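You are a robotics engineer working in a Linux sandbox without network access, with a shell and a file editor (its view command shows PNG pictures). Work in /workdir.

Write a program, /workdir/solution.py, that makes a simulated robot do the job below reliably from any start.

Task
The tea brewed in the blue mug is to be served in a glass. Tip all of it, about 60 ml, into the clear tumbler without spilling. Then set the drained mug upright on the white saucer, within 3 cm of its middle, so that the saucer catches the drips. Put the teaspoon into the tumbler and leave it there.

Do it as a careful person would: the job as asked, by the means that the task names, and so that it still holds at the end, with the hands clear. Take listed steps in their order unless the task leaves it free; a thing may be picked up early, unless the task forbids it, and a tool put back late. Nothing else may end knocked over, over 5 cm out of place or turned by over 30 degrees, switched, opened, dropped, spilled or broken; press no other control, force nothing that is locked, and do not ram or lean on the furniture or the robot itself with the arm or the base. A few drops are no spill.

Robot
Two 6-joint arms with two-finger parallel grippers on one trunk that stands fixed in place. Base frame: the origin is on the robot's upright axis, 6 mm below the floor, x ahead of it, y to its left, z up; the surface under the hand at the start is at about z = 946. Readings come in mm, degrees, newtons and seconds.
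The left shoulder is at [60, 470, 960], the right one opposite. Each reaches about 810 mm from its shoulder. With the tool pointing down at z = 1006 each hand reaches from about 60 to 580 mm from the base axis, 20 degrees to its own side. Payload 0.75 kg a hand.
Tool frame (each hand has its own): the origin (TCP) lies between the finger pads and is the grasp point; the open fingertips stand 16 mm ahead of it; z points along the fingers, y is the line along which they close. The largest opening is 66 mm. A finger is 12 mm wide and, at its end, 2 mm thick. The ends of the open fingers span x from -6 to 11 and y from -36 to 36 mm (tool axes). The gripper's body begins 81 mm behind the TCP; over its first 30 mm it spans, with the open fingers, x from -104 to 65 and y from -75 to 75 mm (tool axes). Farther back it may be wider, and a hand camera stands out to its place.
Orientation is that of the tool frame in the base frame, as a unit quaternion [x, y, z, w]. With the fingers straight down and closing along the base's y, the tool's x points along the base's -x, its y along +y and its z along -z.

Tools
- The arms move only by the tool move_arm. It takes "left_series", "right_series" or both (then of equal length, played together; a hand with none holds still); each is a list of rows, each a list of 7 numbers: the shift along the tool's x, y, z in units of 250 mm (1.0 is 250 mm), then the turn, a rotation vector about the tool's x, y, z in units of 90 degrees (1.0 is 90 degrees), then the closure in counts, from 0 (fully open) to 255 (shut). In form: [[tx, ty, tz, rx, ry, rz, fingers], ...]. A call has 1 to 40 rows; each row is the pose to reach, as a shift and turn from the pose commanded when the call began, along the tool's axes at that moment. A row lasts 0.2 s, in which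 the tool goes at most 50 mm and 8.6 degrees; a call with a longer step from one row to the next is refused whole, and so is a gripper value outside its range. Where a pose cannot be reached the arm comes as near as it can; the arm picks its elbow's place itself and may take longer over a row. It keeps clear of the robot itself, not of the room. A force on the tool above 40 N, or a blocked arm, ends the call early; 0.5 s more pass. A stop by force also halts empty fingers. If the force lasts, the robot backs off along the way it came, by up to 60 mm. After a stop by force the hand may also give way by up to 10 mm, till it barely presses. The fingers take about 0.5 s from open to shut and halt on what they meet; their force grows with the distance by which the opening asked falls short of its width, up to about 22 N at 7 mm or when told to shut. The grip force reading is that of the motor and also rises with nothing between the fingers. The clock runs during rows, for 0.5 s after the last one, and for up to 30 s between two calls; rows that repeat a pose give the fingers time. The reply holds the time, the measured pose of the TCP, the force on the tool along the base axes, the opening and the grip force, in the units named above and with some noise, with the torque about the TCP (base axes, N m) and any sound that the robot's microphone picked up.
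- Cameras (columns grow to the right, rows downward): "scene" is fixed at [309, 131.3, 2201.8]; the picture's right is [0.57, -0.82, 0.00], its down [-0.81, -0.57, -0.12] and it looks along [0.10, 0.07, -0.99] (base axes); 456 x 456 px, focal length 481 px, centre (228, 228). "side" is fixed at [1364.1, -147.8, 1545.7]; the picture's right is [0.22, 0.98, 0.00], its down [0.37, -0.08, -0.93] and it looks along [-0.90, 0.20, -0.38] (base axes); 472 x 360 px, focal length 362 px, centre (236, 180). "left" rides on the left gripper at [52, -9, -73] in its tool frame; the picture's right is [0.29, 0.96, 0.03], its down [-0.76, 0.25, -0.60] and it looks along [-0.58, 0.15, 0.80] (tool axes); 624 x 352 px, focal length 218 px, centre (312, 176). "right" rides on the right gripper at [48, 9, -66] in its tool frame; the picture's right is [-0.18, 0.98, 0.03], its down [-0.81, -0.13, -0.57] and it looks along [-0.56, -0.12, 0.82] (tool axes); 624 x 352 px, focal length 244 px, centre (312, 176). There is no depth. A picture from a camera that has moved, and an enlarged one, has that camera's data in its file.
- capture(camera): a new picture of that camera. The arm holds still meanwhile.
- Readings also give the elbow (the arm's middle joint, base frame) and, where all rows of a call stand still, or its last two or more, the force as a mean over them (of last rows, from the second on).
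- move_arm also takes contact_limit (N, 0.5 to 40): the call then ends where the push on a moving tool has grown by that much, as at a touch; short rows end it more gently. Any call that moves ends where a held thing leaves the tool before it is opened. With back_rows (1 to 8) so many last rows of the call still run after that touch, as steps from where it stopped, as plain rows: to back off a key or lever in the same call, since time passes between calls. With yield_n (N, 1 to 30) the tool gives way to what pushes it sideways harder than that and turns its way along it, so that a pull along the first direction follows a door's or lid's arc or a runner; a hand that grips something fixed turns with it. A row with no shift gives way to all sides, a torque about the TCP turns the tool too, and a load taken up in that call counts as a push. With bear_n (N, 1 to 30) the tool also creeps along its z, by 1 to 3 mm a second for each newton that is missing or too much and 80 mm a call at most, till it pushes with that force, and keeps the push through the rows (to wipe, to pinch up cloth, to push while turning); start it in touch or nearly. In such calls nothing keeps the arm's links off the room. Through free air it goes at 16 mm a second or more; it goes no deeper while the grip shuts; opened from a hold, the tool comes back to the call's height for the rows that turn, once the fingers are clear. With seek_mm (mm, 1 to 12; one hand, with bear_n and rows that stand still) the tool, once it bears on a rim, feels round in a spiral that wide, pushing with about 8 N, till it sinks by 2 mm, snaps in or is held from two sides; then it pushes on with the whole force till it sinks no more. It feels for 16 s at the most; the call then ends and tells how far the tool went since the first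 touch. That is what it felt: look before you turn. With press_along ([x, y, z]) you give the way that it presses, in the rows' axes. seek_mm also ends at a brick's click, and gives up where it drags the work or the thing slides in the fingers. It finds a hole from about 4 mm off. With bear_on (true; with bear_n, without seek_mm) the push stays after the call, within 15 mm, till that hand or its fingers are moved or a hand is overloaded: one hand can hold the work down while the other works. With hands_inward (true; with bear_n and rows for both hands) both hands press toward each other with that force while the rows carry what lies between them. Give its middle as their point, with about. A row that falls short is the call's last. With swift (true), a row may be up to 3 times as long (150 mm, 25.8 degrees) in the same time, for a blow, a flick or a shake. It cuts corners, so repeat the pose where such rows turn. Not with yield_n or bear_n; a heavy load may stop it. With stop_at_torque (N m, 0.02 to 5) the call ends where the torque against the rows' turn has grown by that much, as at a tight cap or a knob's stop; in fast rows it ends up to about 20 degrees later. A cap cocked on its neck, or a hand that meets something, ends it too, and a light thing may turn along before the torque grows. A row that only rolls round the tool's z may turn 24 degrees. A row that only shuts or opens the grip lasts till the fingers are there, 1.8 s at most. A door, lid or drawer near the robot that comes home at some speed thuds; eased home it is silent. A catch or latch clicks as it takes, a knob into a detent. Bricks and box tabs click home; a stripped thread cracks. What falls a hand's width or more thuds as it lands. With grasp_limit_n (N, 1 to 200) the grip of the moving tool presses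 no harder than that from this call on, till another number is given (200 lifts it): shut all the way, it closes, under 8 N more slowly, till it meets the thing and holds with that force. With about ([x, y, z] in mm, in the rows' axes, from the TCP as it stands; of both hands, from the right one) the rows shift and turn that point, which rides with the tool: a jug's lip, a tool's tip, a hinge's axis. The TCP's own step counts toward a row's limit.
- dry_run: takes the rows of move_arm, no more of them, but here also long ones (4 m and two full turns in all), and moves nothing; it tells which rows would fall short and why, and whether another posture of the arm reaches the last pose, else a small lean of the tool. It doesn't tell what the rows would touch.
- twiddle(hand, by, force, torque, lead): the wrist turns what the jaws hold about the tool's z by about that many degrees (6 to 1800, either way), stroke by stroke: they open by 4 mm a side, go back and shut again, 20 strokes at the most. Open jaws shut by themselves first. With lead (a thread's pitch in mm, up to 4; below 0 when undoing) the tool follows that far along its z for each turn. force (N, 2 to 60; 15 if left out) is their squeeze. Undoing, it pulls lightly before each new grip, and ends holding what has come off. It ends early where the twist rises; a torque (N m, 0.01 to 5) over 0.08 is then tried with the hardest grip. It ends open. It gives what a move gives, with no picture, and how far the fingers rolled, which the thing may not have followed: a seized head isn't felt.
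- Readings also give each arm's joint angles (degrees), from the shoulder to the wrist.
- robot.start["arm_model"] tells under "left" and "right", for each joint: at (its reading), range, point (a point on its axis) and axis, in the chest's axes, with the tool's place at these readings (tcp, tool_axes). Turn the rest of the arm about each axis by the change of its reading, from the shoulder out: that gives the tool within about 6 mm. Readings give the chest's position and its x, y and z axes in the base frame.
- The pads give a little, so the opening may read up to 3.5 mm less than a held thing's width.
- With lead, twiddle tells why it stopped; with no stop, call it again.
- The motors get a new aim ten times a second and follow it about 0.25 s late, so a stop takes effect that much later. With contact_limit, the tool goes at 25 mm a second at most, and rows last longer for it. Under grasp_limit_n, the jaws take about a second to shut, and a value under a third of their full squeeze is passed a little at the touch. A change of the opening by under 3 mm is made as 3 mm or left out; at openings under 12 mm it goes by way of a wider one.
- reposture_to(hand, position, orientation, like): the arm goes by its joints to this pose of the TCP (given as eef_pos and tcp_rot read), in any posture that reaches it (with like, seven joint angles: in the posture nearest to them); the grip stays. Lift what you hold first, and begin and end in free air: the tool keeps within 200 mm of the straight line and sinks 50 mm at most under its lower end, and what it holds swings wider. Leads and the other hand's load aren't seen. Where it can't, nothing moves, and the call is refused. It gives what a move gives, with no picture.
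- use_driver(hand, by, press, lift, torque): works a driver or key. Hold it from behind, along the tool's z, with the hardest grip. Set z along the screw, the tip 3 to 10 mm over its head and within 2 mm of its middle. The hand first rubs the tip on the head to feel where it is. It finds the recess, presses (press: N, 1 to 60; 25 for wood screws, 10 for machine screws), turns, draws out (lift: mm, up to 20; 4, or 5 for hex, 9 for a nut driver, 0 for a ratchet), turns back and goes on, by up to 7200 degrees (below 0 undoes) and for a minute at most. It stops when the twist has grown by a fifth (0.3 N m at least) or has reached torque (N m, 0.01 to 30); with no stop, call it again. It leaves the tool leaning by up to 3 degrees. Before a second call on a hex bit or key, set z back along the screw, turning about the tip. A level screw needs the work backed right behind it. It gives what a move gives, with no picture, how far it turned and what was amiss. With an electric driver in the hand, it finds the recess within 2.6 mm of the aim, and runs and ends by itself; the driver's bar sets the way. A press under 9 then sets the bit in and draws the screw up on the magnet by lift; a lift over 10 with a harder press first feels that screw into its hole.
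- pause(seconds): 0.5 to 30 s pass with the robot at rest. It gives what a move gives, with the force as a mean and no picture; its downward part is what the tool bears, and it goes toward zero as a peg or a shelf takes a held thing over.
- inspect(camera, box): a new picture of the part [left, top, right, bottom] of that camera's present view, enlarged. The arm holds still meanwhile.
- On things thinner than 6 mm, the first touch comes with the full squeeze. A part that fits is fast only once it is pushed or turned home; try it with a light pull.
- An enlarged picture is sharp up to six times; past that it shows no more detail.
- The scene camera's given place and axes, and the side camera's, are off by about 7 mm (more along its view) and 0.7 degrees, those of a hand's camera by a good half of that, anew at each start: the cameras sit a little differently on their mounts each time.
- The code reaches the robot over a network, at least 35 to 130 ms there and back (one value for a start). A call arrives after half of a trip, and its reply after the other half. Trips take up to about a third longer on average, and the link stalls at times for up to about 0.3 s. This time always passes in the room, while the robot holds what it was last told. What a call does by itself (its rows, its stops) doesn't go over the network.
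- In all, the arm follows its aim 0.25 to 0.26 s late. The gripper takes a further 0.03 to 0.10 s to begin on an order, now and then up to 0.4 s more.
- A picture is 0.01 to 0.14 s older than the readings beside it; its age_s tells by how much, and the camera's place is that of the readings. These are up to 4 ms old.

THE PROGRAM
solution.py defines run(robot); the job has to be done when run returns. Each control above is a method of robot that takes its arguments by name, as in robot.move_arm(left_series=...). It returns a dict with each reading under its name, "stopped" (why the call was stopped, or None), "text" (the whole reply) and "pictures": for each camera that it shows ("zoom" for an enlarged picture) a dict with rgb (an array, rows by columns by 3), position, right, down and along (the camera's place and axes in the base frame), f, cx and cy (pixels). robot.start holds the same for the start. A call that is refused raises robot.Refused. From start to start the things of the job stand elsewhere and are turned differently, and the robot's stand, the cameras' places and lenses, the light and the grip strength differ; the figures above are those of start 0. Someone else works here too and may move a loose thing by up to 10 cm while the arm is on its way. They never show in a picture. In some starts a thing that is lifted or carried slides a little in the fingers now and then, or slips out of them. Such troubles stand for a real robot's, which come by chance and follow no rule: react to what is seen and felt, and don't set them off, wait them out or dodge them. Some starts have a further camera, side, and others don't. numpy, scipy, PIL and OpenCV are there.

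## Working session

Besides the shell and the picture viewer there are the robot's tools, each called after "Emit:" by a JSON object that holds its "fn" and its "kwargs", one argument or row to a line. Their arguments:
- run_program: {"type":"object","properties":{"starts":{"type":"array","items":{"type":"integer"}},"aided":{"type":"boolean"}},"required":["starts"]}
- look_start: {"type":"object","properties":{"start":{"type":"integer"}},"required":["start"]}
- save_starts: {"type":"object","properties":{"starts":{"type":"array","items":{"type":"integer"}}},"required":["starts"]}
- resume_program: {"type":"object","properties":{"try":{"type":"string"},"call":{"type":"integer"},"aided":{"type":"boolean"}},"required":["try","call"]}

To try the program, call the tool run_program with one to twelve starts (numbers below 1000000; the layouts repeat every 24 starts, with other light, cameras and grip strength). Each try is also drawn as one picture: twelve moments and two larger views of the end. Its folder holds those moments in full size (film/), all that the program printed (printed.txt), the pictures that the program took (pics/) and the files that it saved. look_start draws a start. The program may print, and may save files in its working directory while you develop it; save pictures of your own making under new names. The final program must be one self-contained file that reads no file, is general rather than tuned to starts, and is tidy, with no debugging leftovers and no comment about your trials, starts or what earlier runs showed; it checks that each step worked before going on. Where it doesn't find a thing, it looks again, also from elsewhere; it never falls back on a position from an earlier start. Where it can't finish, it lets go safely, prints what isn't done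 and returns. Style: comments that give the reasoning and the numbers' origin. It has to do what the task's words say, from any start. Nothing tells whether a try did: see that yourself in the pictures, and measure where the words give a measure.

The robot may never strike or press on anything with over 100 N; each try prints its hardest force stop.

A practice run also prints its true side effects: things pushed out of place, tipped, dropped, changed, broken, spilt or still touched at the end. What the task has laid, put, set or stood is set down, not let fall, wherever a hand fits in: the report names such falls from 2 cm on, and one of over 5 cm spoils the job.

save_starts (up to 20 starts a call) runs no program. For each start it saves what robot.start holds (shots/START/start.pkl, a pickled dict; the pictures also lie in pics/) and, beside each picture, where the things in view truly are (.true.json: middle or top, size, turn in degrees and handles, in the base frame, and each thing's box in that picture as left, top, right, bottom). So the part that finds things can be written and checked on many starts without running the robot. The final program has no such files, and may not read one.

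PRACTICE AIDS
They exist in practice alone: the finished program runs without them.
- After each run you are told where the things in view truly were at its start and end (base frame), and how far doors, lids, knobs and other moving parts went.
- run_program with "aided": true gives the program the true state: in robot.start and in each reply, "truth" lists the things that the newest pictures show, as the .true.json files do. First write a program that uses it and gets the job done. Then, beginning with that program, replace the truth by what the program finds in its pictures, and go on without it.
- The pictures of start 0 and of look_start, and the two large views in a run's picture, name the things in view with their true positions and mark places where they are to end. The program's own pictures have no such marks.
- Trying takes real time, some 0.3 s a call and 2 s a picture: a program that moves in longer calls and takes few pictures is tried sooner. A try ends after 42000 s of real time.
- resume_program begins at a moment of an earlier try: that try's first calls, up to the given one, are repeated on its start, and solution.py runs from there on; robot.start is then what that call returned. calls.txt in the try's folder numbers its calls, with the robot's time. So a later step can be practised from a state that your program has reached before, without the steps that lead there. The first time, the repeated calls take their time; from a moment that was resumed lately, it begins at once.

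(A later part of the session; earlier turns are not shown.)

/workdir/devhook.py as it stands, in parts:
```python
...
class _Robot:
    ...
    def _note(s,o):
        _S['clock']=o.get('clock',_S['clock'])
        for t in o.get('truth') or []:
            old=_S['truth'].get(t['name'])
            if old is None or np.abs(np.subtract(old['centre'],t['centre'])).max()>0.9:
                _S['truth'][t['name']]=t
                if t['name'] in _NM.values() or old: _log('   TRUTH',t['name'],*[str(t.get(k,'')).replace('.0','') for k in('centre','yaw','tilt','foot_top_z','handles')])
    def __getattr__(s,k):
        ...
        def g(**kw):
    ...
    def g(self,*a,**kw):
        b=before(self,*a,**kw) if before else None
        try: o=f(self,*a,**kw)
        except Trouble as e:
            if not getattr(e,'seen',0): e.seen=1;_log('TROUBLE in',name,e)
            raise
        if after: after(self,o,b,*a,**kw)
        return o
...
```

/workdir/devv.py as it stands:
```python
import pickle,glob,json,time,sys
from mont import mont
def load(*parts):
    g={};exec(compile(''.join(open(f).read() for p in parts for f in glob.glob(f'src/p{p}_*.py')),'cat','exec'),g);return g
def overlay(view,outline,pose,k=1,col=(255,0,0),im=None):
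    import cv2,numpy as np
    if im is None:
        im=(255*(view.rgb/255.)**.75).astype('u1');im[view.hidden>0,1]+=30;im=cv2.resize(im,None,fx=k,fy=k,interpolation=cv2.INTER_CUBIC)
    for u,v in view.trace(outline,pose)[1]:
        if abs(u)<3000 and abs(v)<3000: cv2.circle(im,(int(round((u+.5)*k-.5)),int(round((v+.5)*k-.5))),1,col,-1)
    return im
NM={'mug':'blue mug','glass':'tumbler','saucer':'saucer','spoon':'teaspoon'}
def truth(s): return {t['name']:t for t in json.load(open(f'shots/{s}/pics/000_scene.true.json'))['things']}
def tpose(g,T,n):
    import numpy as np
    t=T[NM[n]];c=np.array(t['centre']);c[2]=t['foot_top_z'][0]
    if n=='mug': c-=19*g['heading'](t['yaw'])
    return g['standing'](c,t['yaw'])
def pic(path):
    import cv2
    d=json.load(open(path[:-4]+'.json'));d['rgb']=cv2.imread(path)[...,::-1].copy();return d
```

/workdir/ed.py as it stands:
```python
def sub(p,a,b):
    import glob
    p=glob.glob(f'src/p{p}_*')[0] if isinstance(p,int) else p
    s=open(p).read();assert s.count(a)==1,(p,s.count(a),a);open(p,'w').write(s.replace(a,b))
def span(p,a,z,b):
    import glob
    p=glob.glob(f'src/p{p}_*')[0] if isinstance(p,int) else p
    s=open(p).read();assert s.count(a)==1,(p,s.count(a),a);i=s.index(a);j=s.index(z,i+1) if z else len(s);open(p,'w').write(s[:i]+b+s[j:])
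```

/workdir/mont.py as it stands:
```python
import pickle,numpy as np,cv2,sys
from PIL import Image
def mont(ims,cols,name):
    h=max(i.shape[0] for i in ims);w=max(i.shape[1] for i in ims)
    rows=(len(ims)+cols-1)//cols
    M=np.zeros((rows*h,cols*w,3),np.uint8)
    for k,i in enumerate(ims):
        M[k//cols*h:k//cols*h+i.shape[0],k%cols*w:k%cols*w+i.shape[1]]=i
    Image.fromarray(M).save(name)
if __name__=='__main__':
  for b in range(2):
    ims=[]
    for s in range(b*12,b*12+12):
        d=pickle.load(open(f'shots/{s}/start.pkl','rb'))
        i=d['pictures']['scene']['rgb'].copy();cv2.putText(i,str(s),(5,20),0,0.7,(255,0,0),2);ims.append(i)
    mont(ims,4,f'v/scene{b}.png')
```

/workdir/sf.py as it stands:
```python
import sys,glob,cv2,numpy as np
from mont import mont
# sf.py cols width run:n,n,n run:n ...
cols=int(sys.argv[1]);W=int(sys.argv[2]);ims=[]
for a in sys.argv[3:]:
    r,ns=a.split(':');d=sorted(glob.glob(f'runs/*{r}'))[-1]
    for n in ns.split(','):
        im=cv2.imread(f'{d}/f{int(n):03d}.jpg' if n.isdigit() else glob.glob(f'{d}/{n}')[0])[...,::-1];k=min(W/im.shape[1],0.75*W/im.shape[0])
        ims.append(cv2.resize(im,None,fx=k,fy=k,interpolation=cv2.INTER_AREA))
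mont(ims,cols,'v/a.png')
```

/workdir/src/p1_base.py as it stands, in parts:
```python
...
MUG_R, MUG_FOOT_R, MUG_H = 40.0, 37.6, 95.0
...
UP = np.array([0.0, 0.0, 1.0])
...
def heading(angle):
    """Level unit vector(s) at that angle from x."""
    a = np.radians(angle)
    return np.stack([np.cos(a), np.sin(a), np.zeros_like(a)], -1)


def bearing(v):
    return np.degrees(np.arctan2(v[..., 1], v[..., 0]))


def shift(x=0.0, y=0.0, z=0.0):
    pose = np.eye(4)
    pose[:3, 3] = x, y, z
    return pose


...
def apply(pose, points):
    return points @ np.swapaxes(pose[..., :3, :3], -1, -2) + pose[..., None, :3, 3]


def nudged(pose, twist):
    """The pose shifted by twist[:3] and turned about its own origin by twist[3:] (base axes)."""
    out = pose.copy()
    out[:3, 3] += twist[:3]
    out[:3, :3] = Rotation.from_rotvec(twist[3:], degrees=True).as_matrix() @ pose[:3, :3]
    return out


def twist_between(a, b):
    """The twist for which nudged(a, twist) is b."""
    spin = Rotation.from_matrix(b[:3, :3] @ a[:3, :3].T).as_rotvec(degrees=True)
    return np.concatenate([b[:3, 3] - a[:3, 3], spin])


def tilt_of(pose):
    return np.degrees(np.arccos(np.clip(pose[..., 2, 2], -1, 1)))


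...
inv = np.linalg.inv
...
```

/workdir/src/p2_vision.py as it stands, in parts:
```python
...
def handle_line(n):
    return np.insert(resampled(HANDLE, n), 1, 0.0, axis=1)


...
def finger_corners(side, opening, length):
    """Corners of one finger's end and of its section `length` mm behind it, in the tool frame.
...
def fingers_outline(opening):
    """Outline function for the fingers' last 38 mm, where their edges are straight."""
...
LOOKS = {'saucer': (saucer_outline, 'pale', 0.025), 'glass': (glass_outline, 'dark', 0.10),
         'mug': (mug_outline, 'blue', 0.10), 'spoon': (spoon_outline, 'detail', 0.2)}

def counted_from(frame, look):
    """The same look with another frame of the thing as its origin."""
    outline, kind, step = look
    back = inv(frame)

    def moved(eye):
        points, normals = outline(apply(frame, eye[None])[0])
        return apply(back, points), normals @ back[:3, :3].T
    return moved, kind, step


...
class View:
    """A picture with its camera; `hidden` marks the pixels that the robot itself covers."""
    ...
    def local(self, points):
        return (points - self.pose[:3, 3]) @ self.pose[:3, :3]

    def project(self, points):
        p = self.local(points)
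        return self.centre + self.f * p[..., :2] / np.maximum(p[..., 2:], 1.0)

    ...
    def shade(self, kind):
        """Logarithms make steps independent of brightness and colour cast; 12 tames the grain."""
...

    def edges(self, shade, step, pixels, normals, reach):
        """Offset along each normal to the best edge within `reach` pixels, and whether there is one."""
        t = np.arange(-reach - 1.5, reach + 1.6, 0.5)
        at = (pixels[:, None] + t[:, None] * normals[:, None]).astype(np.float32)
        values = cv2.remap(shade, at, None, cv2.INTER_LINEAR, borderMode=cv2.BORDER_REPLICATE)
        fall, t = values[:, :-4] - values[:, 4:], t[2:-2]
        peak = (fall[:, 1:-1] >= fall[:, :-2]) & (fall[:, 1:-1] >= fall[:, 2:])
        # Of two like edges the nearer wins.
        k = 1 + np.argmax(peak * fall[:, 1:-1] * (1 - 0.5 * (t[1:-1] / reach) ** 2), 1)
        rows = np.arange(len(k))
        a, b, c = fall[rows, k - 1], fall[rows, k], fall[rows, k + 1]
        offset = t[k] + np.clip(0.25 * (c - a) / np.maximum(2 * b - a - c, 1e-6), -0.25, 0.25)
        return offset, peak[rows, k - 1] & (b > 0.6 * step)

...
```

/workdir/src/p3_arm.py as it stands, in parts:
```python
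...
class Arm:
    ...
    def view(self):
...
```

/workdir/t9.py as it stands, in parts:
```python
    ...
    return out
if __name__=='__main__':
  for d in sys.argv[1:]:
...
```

View /workdir/v/a.png

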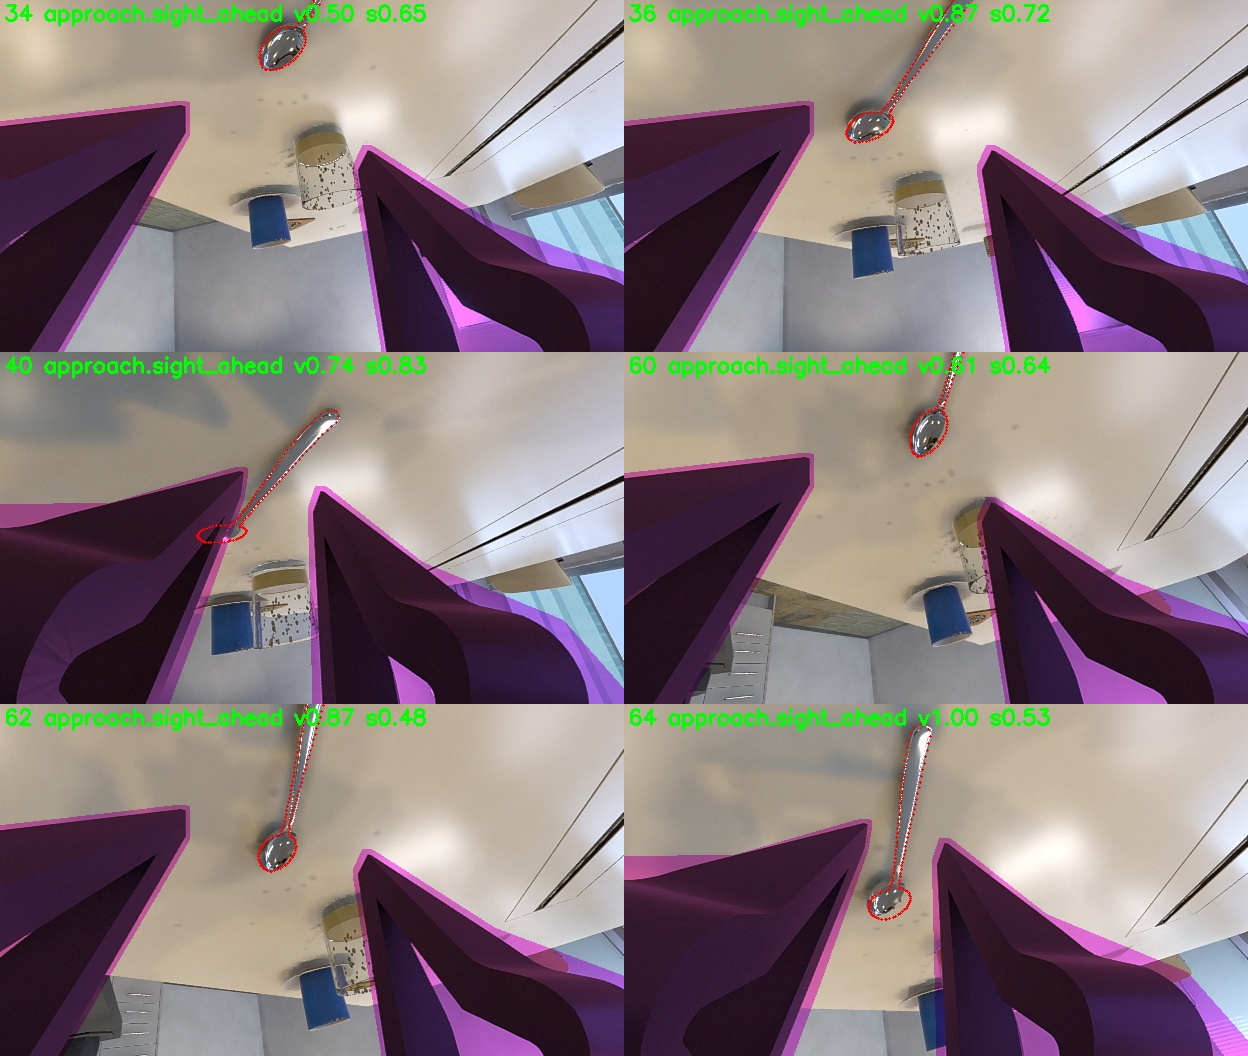

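```bash
cd /workdir && grep -h -A2 sight_fingers runs/021_start11/log.txt | cut -c1-160; grep -E "open 0.0|teaspoon" runs/021_start11/log.txt | cut -c1-120; python3 sf.py 4 400 021_start3:79,81 021_start11:41,43
```

```text
[107  131.4]   fit 42 put_in_glass.sight_fingers v1.00 s0.59 dark [-2.5 2.3 0.9 -0.6 -0.6 6.7]
[107  131.4]   held spoon [713.7 297.2 1137.0] tilt 98.4 yaw -28.9 TRUE-BELIEF [2.6 1.2 4.0]
[108  131.4]   fit 43 confirm.examine v0.88 s0.99 dark [0.3 -0.5 5.6 0 0 0.0]
--
[110  133.0]   fit 44 put_in_glass.sight_fingers v1.00 s0.37 dark [-1.3 0.3 0.1 -0.8 1.0 -2.7]
[110  133.0]   held spoon [714.4 297.3 1100.6] tilt 98.2 yaw -30.1 TRUE-BELIEF [2.8 1.1 4.4]
[111  133.0]   fit 45 confirm.examine v0.86 s0.98 dark [0.3 -0.5 5.7 0 0 0.0]
[  0    0.0]    TRUTH teaspoon [625, 491, 955] -53 0 [948, 962] [[613, 506, 954]]
[ 24   17.1]  open 0.0 9.7
[100  119.4]    TRUTH teaspoon [628, 493, 955] -54 1 [947, 963] [[616, 508, 955]]
[100  119.4]  open 0.0 7.3
[102  122.5]    TRUTH teaspoon [601, 491, 997] -54 1 [988, 1006] [[590, 507, 997]]
[104  129.8]    TRUTH teaspoon [692, 316, 1150] -41 101 [1080, 1221] [[689, 318, 1169]]
[105  130.6]    TRUTH teaspoon [702, 306, 1156] -26 102 [1086, 1226] [[699, 308, 1175]]
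[106  131.4]    TRUTH teaspoon [701, 304, 1150] -28 102 [1080, 1220] [[698, 306, 1169]]
[107  131.4]    TRUTH teaspoon [701, 304, 1149] -28 102 [1080, 1219] [[698, 306, 1169]]
[109  133.0]    TRUTH teaspoon [702, 304, 1114] -29 102 [1044, 1183] [[699, 306, 1133]]
[110  133.0]    TRUTH teaspoon [702, 304, 1113] -29 102 [1043, 1183] [[699, 306, 1132]]
[112  137.3]    TRUTH teaspoon [697, 313, 1030] -28 113 [963, 1098] [[691, 317, 1048]]
[113  139.2]    TRUTH teaspoon [693, 315, 1014] -28 132 [957, 1072] [[682, 321, 1029]]
```

View /workdir/v/a.png

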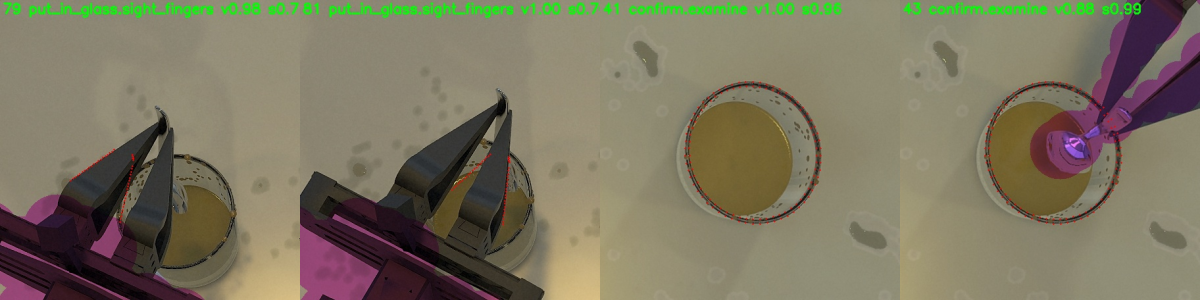

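```bash
cd /workdir && python3 - <<'EOF'
from ed import *
sub(2,"""def counted_from(frame, look):""",'''def mug_patches(eye):
    """What shows blue of the mug, as convex sets of points to be painted in turn, each with its value."""
    line = handle_line(12)
    bar = np.array([(x, y, z) for x, z in ((3, 3), (3, -3), (-3, 3), (-3, -3)) for y in (-6, 6)])
    patches = [(np.vstack([a + bar, b + bar]), 1) for a, b in zip(line, line[1:])]
    out = heading(np.arange(0, 360, 10.0))
    patches.append((np.vstack([MUG_FOOT_R * out + UP, MUG_R * out + (MUG_H - 1) * UP]), 1))
    return patches + [((MUG_R - 1.8) * out + MUG_H * UP, 0)] * bool(eye[2] > MUG_H)


def finger_patches(opening):
    """Likewise for the dark fingers. The hand behind them is dark too, so it takes a margin of
    10 mm that has to be light to tell where they end."""
    pair = [finger_corners(side, opening, 50.0) for side in (-1, 1)]
    cube = np.array(list(itertools.product((-10, 10), repeat=3)))[:, None]
    root = np.vstack([finger_corners(side, opening, s)[4:] for side in (-1, 1) for s in (55.0, 65.0)])
    patches = [(np.vstack(np.vstack(pair) + cube), -1), (np.vstack(pair), 0), (pair[0], 1), (pair[1], 1),
               (np.vstack(root + cube), 0)]
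    return lambda eye: patches


def counted_from(frame, look):''')
sub(2,"""    def edges(self, shade, step,""",'''    def cover(self, likeness, patches, poses, reach):
        """Slide a filled shape at each pose over the picture, by up to `reach` mm each way. likeness
        runs from -1 to 1 for each pixel. Returns the best place as (agreement from -1 to 1, pose)."""
        scale = self.f / self.local(poses[0][:3, 3])[2]
        field = cv2.resize((likeness * (self.hidden == 0)).astype(np.float32), None, fx=1 / scale, fy=1 / scale,
                           interpolation=cv2.INTER_AREA)
        best = -np.inf, 0.0, None
        for pose in poses:
            shape = np.zeros_like(field)
            for points, value in patches((inv(pose) @ self.pose)[:3, 3]):
                corners = 16 * ((self.project(apply(pose, points)) + 0.5) / scale - 0.5)
                cv2.fillConvexPoly(shape, cv2.convexHull(corners.astype(np.int32)), value, shift=4)
            _, score, _, at = cv2.minMaxLoc(cv2.matchTemplate(np.pad(field, reach), shape, cv2.TM_CCORR))
            if score > best[0]:
                area = np.abs(shape[field != 0]).sum() + 100
                best = score, score / area, shift(*self.pose[:3, :2] @ np.subtract(at, reach)) @ pose
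        return best[1:]

    def edges(self, shade, step,''')
EOF
cat > t11.py <<'EOF'
from devv import *
G=load(1,2,3,4,5);globals().update(G)
def ld(f):
    d=pickle.load(open(f,'rb'));v=View(cv2.imdecode(d['jpg'],1),d['pose'],d['f'],d['centre']);v.hidden=cv2.imdecode(d['hidden'],0);return d,v
if __name__=='__main__':
  ims=[]
  for f in sorted(glob.glob('runs/021_*/z*.pkl')):
    d,v=ld(f)
    if d['name']=='mug':
        s=v.shade('blue');r,g,b=np.moveaxis(np.log(v.rgb.astype('f4')+12),2,0);s=b-(r+g)/2
        m=np.median(s[v.hidden==0]);x=np.clip((s-m)/0.6,0,1)
    else:
        s=v.shade('dark');m=np.percentile(s[v.hidden==0],30);x=np.clip((s-m)/1.2,0,1)
    im=cv2.applyColorMap((255*x).astype('u1'),cv2.COLORMAP_JET)[...,::-1].copy();im[v.hidden>0]//=2
    im=cv2.resize(im,(200,200));cv2.putText(im,f[14:-4]+' %.2f'%m,(2,12),0,.45,(255,255,255),1);ims.append(im)
  mont(ims,7,'v/a.png')
EOF
python3 t11.py
```

```text
(no output)
```

View /workdir/v/a.png

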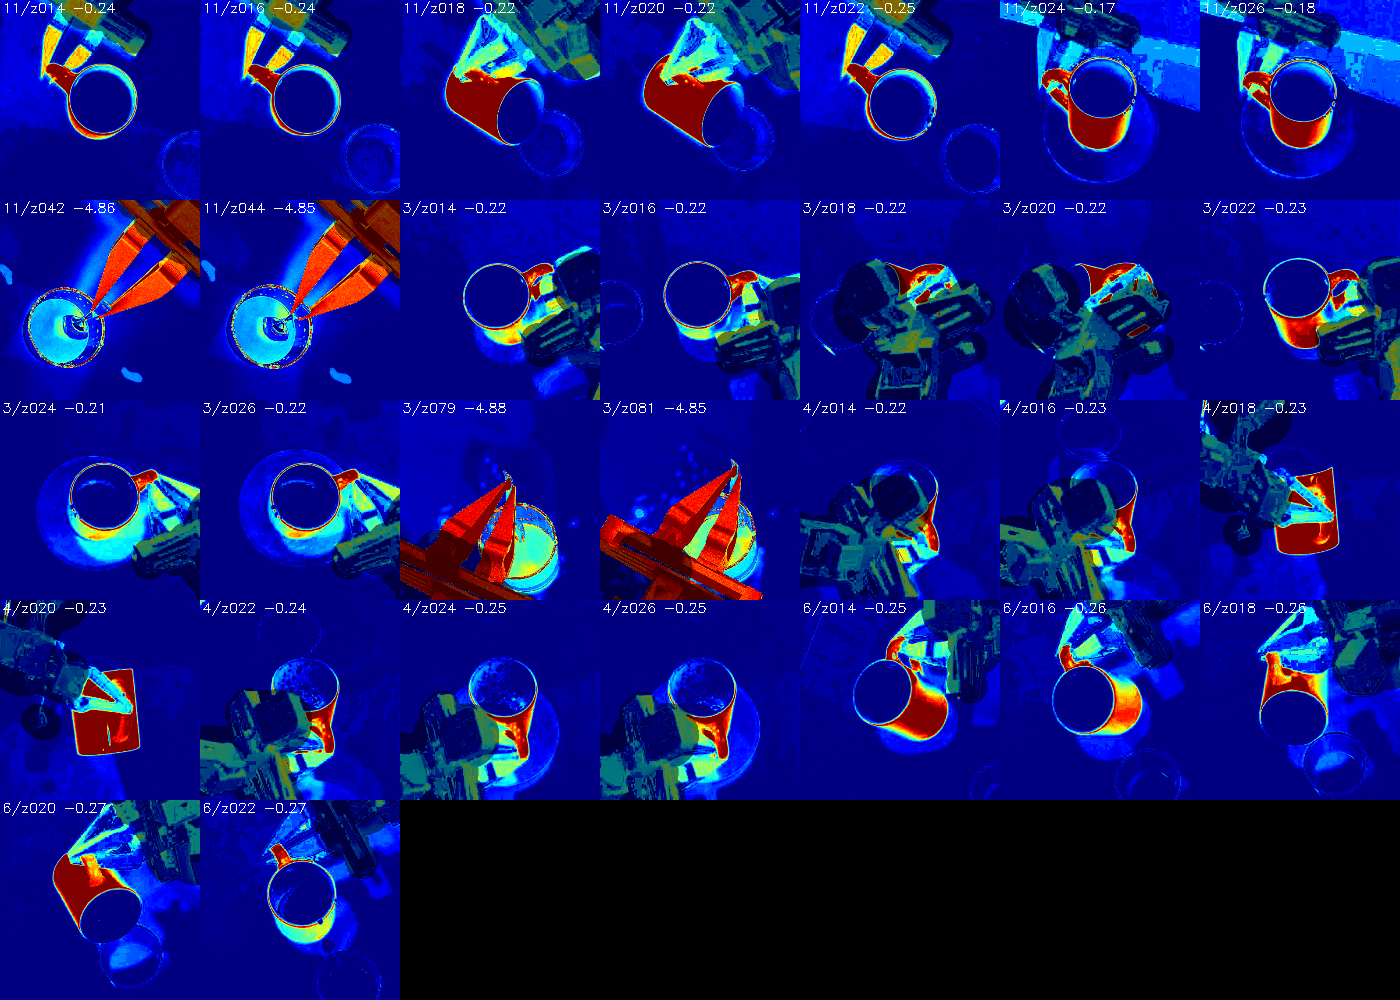

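```bash
cd /workdir && cat > t12.py <<'EOF'
from t11 import *
def mugfit(view,pose,tcp):
    blue,dark=view.shade('blue'),view.shade('dark')
    blue,dark=blue-np.median(blue[view.hidden==0]),dark-np.median(dark[view.hidden==0])
    likeness=np.clip((blue-0.22)/0.12,-1,1)*((dark<0.6)|(np.abs(blue-0.25)>0.22))
    grip=inv(pose)@tcp
    for reach,grid in ((20,itertools.product(range(-24,25,8),range(-16,17,8),(-10,0,10))),(6,itertools.product((-4,0,4),(-4,0,4),(-8,-4,0,4,8))),(4,itertools.product((-2,0,2),repeat=3))):
        at=shift(*grip[:3,3])
        sc,pose=view.cover(likeness,mug_patches,[pose@nudged(at,np.array([0,0,0,*s]))@inv(at) for s in grid],reach)
    rim=shift(z=MUG_H)
    fit=view.fit(counted_from(rim,LOOKS['mug']),pose@rim,[5,5,5,2,2,3],3)
    return sc,pose,fit.pose@inv(rim),fit
def true_pts(d):
    t=d['truth'];g=t['tumbler'];off=np.array([*g['centre'][:2],g['foot_top_z'][0]])-d['places']['glass'][:3,3]
    m=t[NM[d['name']]];return np.array(m['centre'])-off,np.array(m['handles'][0])-off,m['tilt'],m['yaw']
r=lambda v:np.round(v).astype(int).tolist()
if __name__=='__main__':
  ims=[]
  for f in sorted(glob.glob(f'runs/{sys.argv[1]}*/z*.pkl')):
    d,v=ld(f);c,h,tilt,yaw=true_pts(d);t0=time.time()
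    if d['name']=='mug':
        sc,p0,p1,fit=mugfit(v,d['carried'],d['tool'])
        print(f[14:-4],'sc%.2f v%.2f s%.2f'%(sc,fit.in_view,fit.support),'true',tilt,yaw,*['| %d %d %s'%(tilt_of(p),bearing(p[:3,0]),r(c-(p@shift(19,0,47.5))[:3,3])) for p in(p0,p1)],'%.1fs'%(time.time()-t0))
        im=overlay(v,mug_outline,p0,1,(0,255,0));im=overlay(v,mug_outline,p1,1,im=im)
    else:
        dark=v.shade('dark');dark=dark-np.percentile(dark[v.hidden==0],30)
        sc,p=v.cover(np.clip((dark-0.7)/0.15,-1,1),finger_patches(d['width']),[nudged(d['tool'],np.array([0,0,0,0,0,a])) for a in range(-8,9,2)],35)
        sp=p@inv(d['tool'])@d['carried']
        print(f[14:-4],'FING sc%.2f'%sc,r(twist_between(d['tool'],p)),r(c-(d['carried']@shift(z=7))[:3,3]),r(c-(sp@shift(z=7))[:3,3]))
        im=overlay(v,fingers_outline(d['width']),p)
    im=cv2.resize(im,(280,280),interpolation=cv2.INTER_AREA);cv2.putText(im,f[14:-4],(2,12),0,.45,(255,255,255),1);ims.append(im[20:-20,20:-20])
  mont(ims,6,'v/a.png')
EOF
python3 t12.py 021
```

```text
11/z014 sc0.75 v1.00 s0.94 true 1 -109.0 | 1 -109 [1, 1, 1] | 0 -109 [1, 1, -3] 0.4s
11/z016 sc0.74 v1.00 s0.89 true 4 -106.0 | 3 -107 [1, 1, 0] | 2 -107 [0, 0, -4] 0.4s
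11/z018 sc0.87 v1.00 s0.56 true 47 -111.0 | 47 -102 [-1, 0, 4] | 47 -102 [0, 0, 4] 0.4s
11/z020 sc0.91 v1.00 s0.58 true 55 -112.0 | 54 -131 [4, -3, -5] | 54 -131 [5, -2, -4] 0.4s
11/z022 sc0.69 v1.00 s0.87 true 4 -112.0 | 3 -111 [0, 1, -2] | 3 -113 [1, 0, -4] 0.4s
11/z024 sc0.88 v1.00 s0.82 true 4 -100.0 | 4 -98 [2, 1, 0] | 4 -99 [1, 0, -3] 0.4s
11/z026 sc0.86 v1.00 s0.85 true 1 -99.0 | 1 -97 [1, 1, -4] | 1 -99 [-1, 0, -7] 0.4s
11/z042 FING sc0.69 [6, 0, -2, 0, 0, 2] [3, 1, 4] [-3, 0, 6]
11/z044 FING sc0.70 [5, -1, -2, 0, 0, -4] [3, 1, 4] [-2, 3, 6]
3/z014 sc0.38 v0.92 s0.84 true 11 -71.0 | 12 -72 [-2, 2, -2] | 11 -71 [-1, 1, -1] 0.4s
3/z016 sc0.50 v1.00 s0.69 true 2 -82.0 | 9 -84 [-5, 3, -5] | 10 -84 [-7, 2, -2] 0.4s
3/z018 sc0.67 v0.24 s0.50 true 46 -77.0 | 40 -79 [-3, -3, -4] | 39 -78 [-3, -4, -3] 0.4s
3/z020 sc0.62 v0.37 s0.71 true 55 -73.0 | 50 -76 [-3, -3, -3] | 51 -73 [-2, -2, -4] 0.4s
3/z022 sc0.65 v0.91 s0.82 true 13 -82.0 | 16 -82 [1, 3, -5] | 13 -82 [-1, 2, -1] 0.4s
3/z024 sc0.45 v1.00 s0.65 true 1 -79.0 | 8 -77 [5, 5, -3] | 5 -78 [3, 3, -6] 0.4s
3/z026 sc0.57 v1.00 s0.71 true 1 -79.0 | 4 -77 [2, 3, -3] | 3 -78 [2, 2, -7] 0.4s
3/z079 FING sc0.78 [2, -4, 1, 0, 0, -6] [-5, -1, 3] [-7, 3, 2]
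3/z081 FING sc0.79 [8, -28, 3, 0, 0, -6] [2, -25, 6] [-6, 4, 4]
4/z014 sc0.43 v0.49 s0.27 true 9 -52.0 | 28 -52 [1, 7, 10] | 28 -50 [0, 7, 10] 0.4s
4/z016 sc0.51 v0.65 s0.49 true 7 -52.0 | 8 -52 [-1, 4, -4] | 8 -51 [0, 4, -4] 0.4s
4/z018 sc0.86 v0.79 s0.67 true 46 -49.0 | 42 -50 [0, 2, -4] | 43 -50 [1, 1, -3] 0.3s
4/z020 sc0.85 v0.81 s0.86 true 56 -44.0 | 54 -66 [4, 1, -1] | 55 -66 [5, -1, 2] 0.3s
4/z022 sc0.59 v0.75 s0.63 true 4 -54.0 | 7 -54 [0, 5, -2] | 5 -54 [0, 3, -1] 0.4s
4/z024 sc0.58 v0.83 s0.60 true 1 -59.0 | 5 -59 [-1, 4, 0] | 1 -59 [0, 2, 0] 0.4s
4/z026 sc0.63 v0.82 s0.59 true 2 -59.0 | 3 -59 [0, 2, -2] | 2 -58 [0, 2, 0] 0.4s
6/z014 sc0.69 v1.00 s0.64 true 22 -75.0 | 20 -75 [-3, 0, 1] | 21 -75 [-1, 0, -2] 0.4s
6/z016 sc0.53 v1.00 s0.68 true 22 -43.0 | 19 -43 [-4, 2, 5] | 21 -42 [-2, 2, 6] 0.4s
6/z018 sc0.57 v1.00 s0.55 true 49 -45.0 | 47 -43 [-3, 1, 2] | 46 -43 [-2, 0, 4] 0.4s
6/z020 sc0.78 v1.00 s0.62 true 58 -53.0 | 56 -64 [0, 4, 4] | 56 -64 [1, 3, 0] 0.4s
6/z022 sc0.43 v1.00 s0.65 true 3 -45.0 | 3 -43 [-3, 4, 4] | 3 -43 [-2, 3, 2] 0.4s
```

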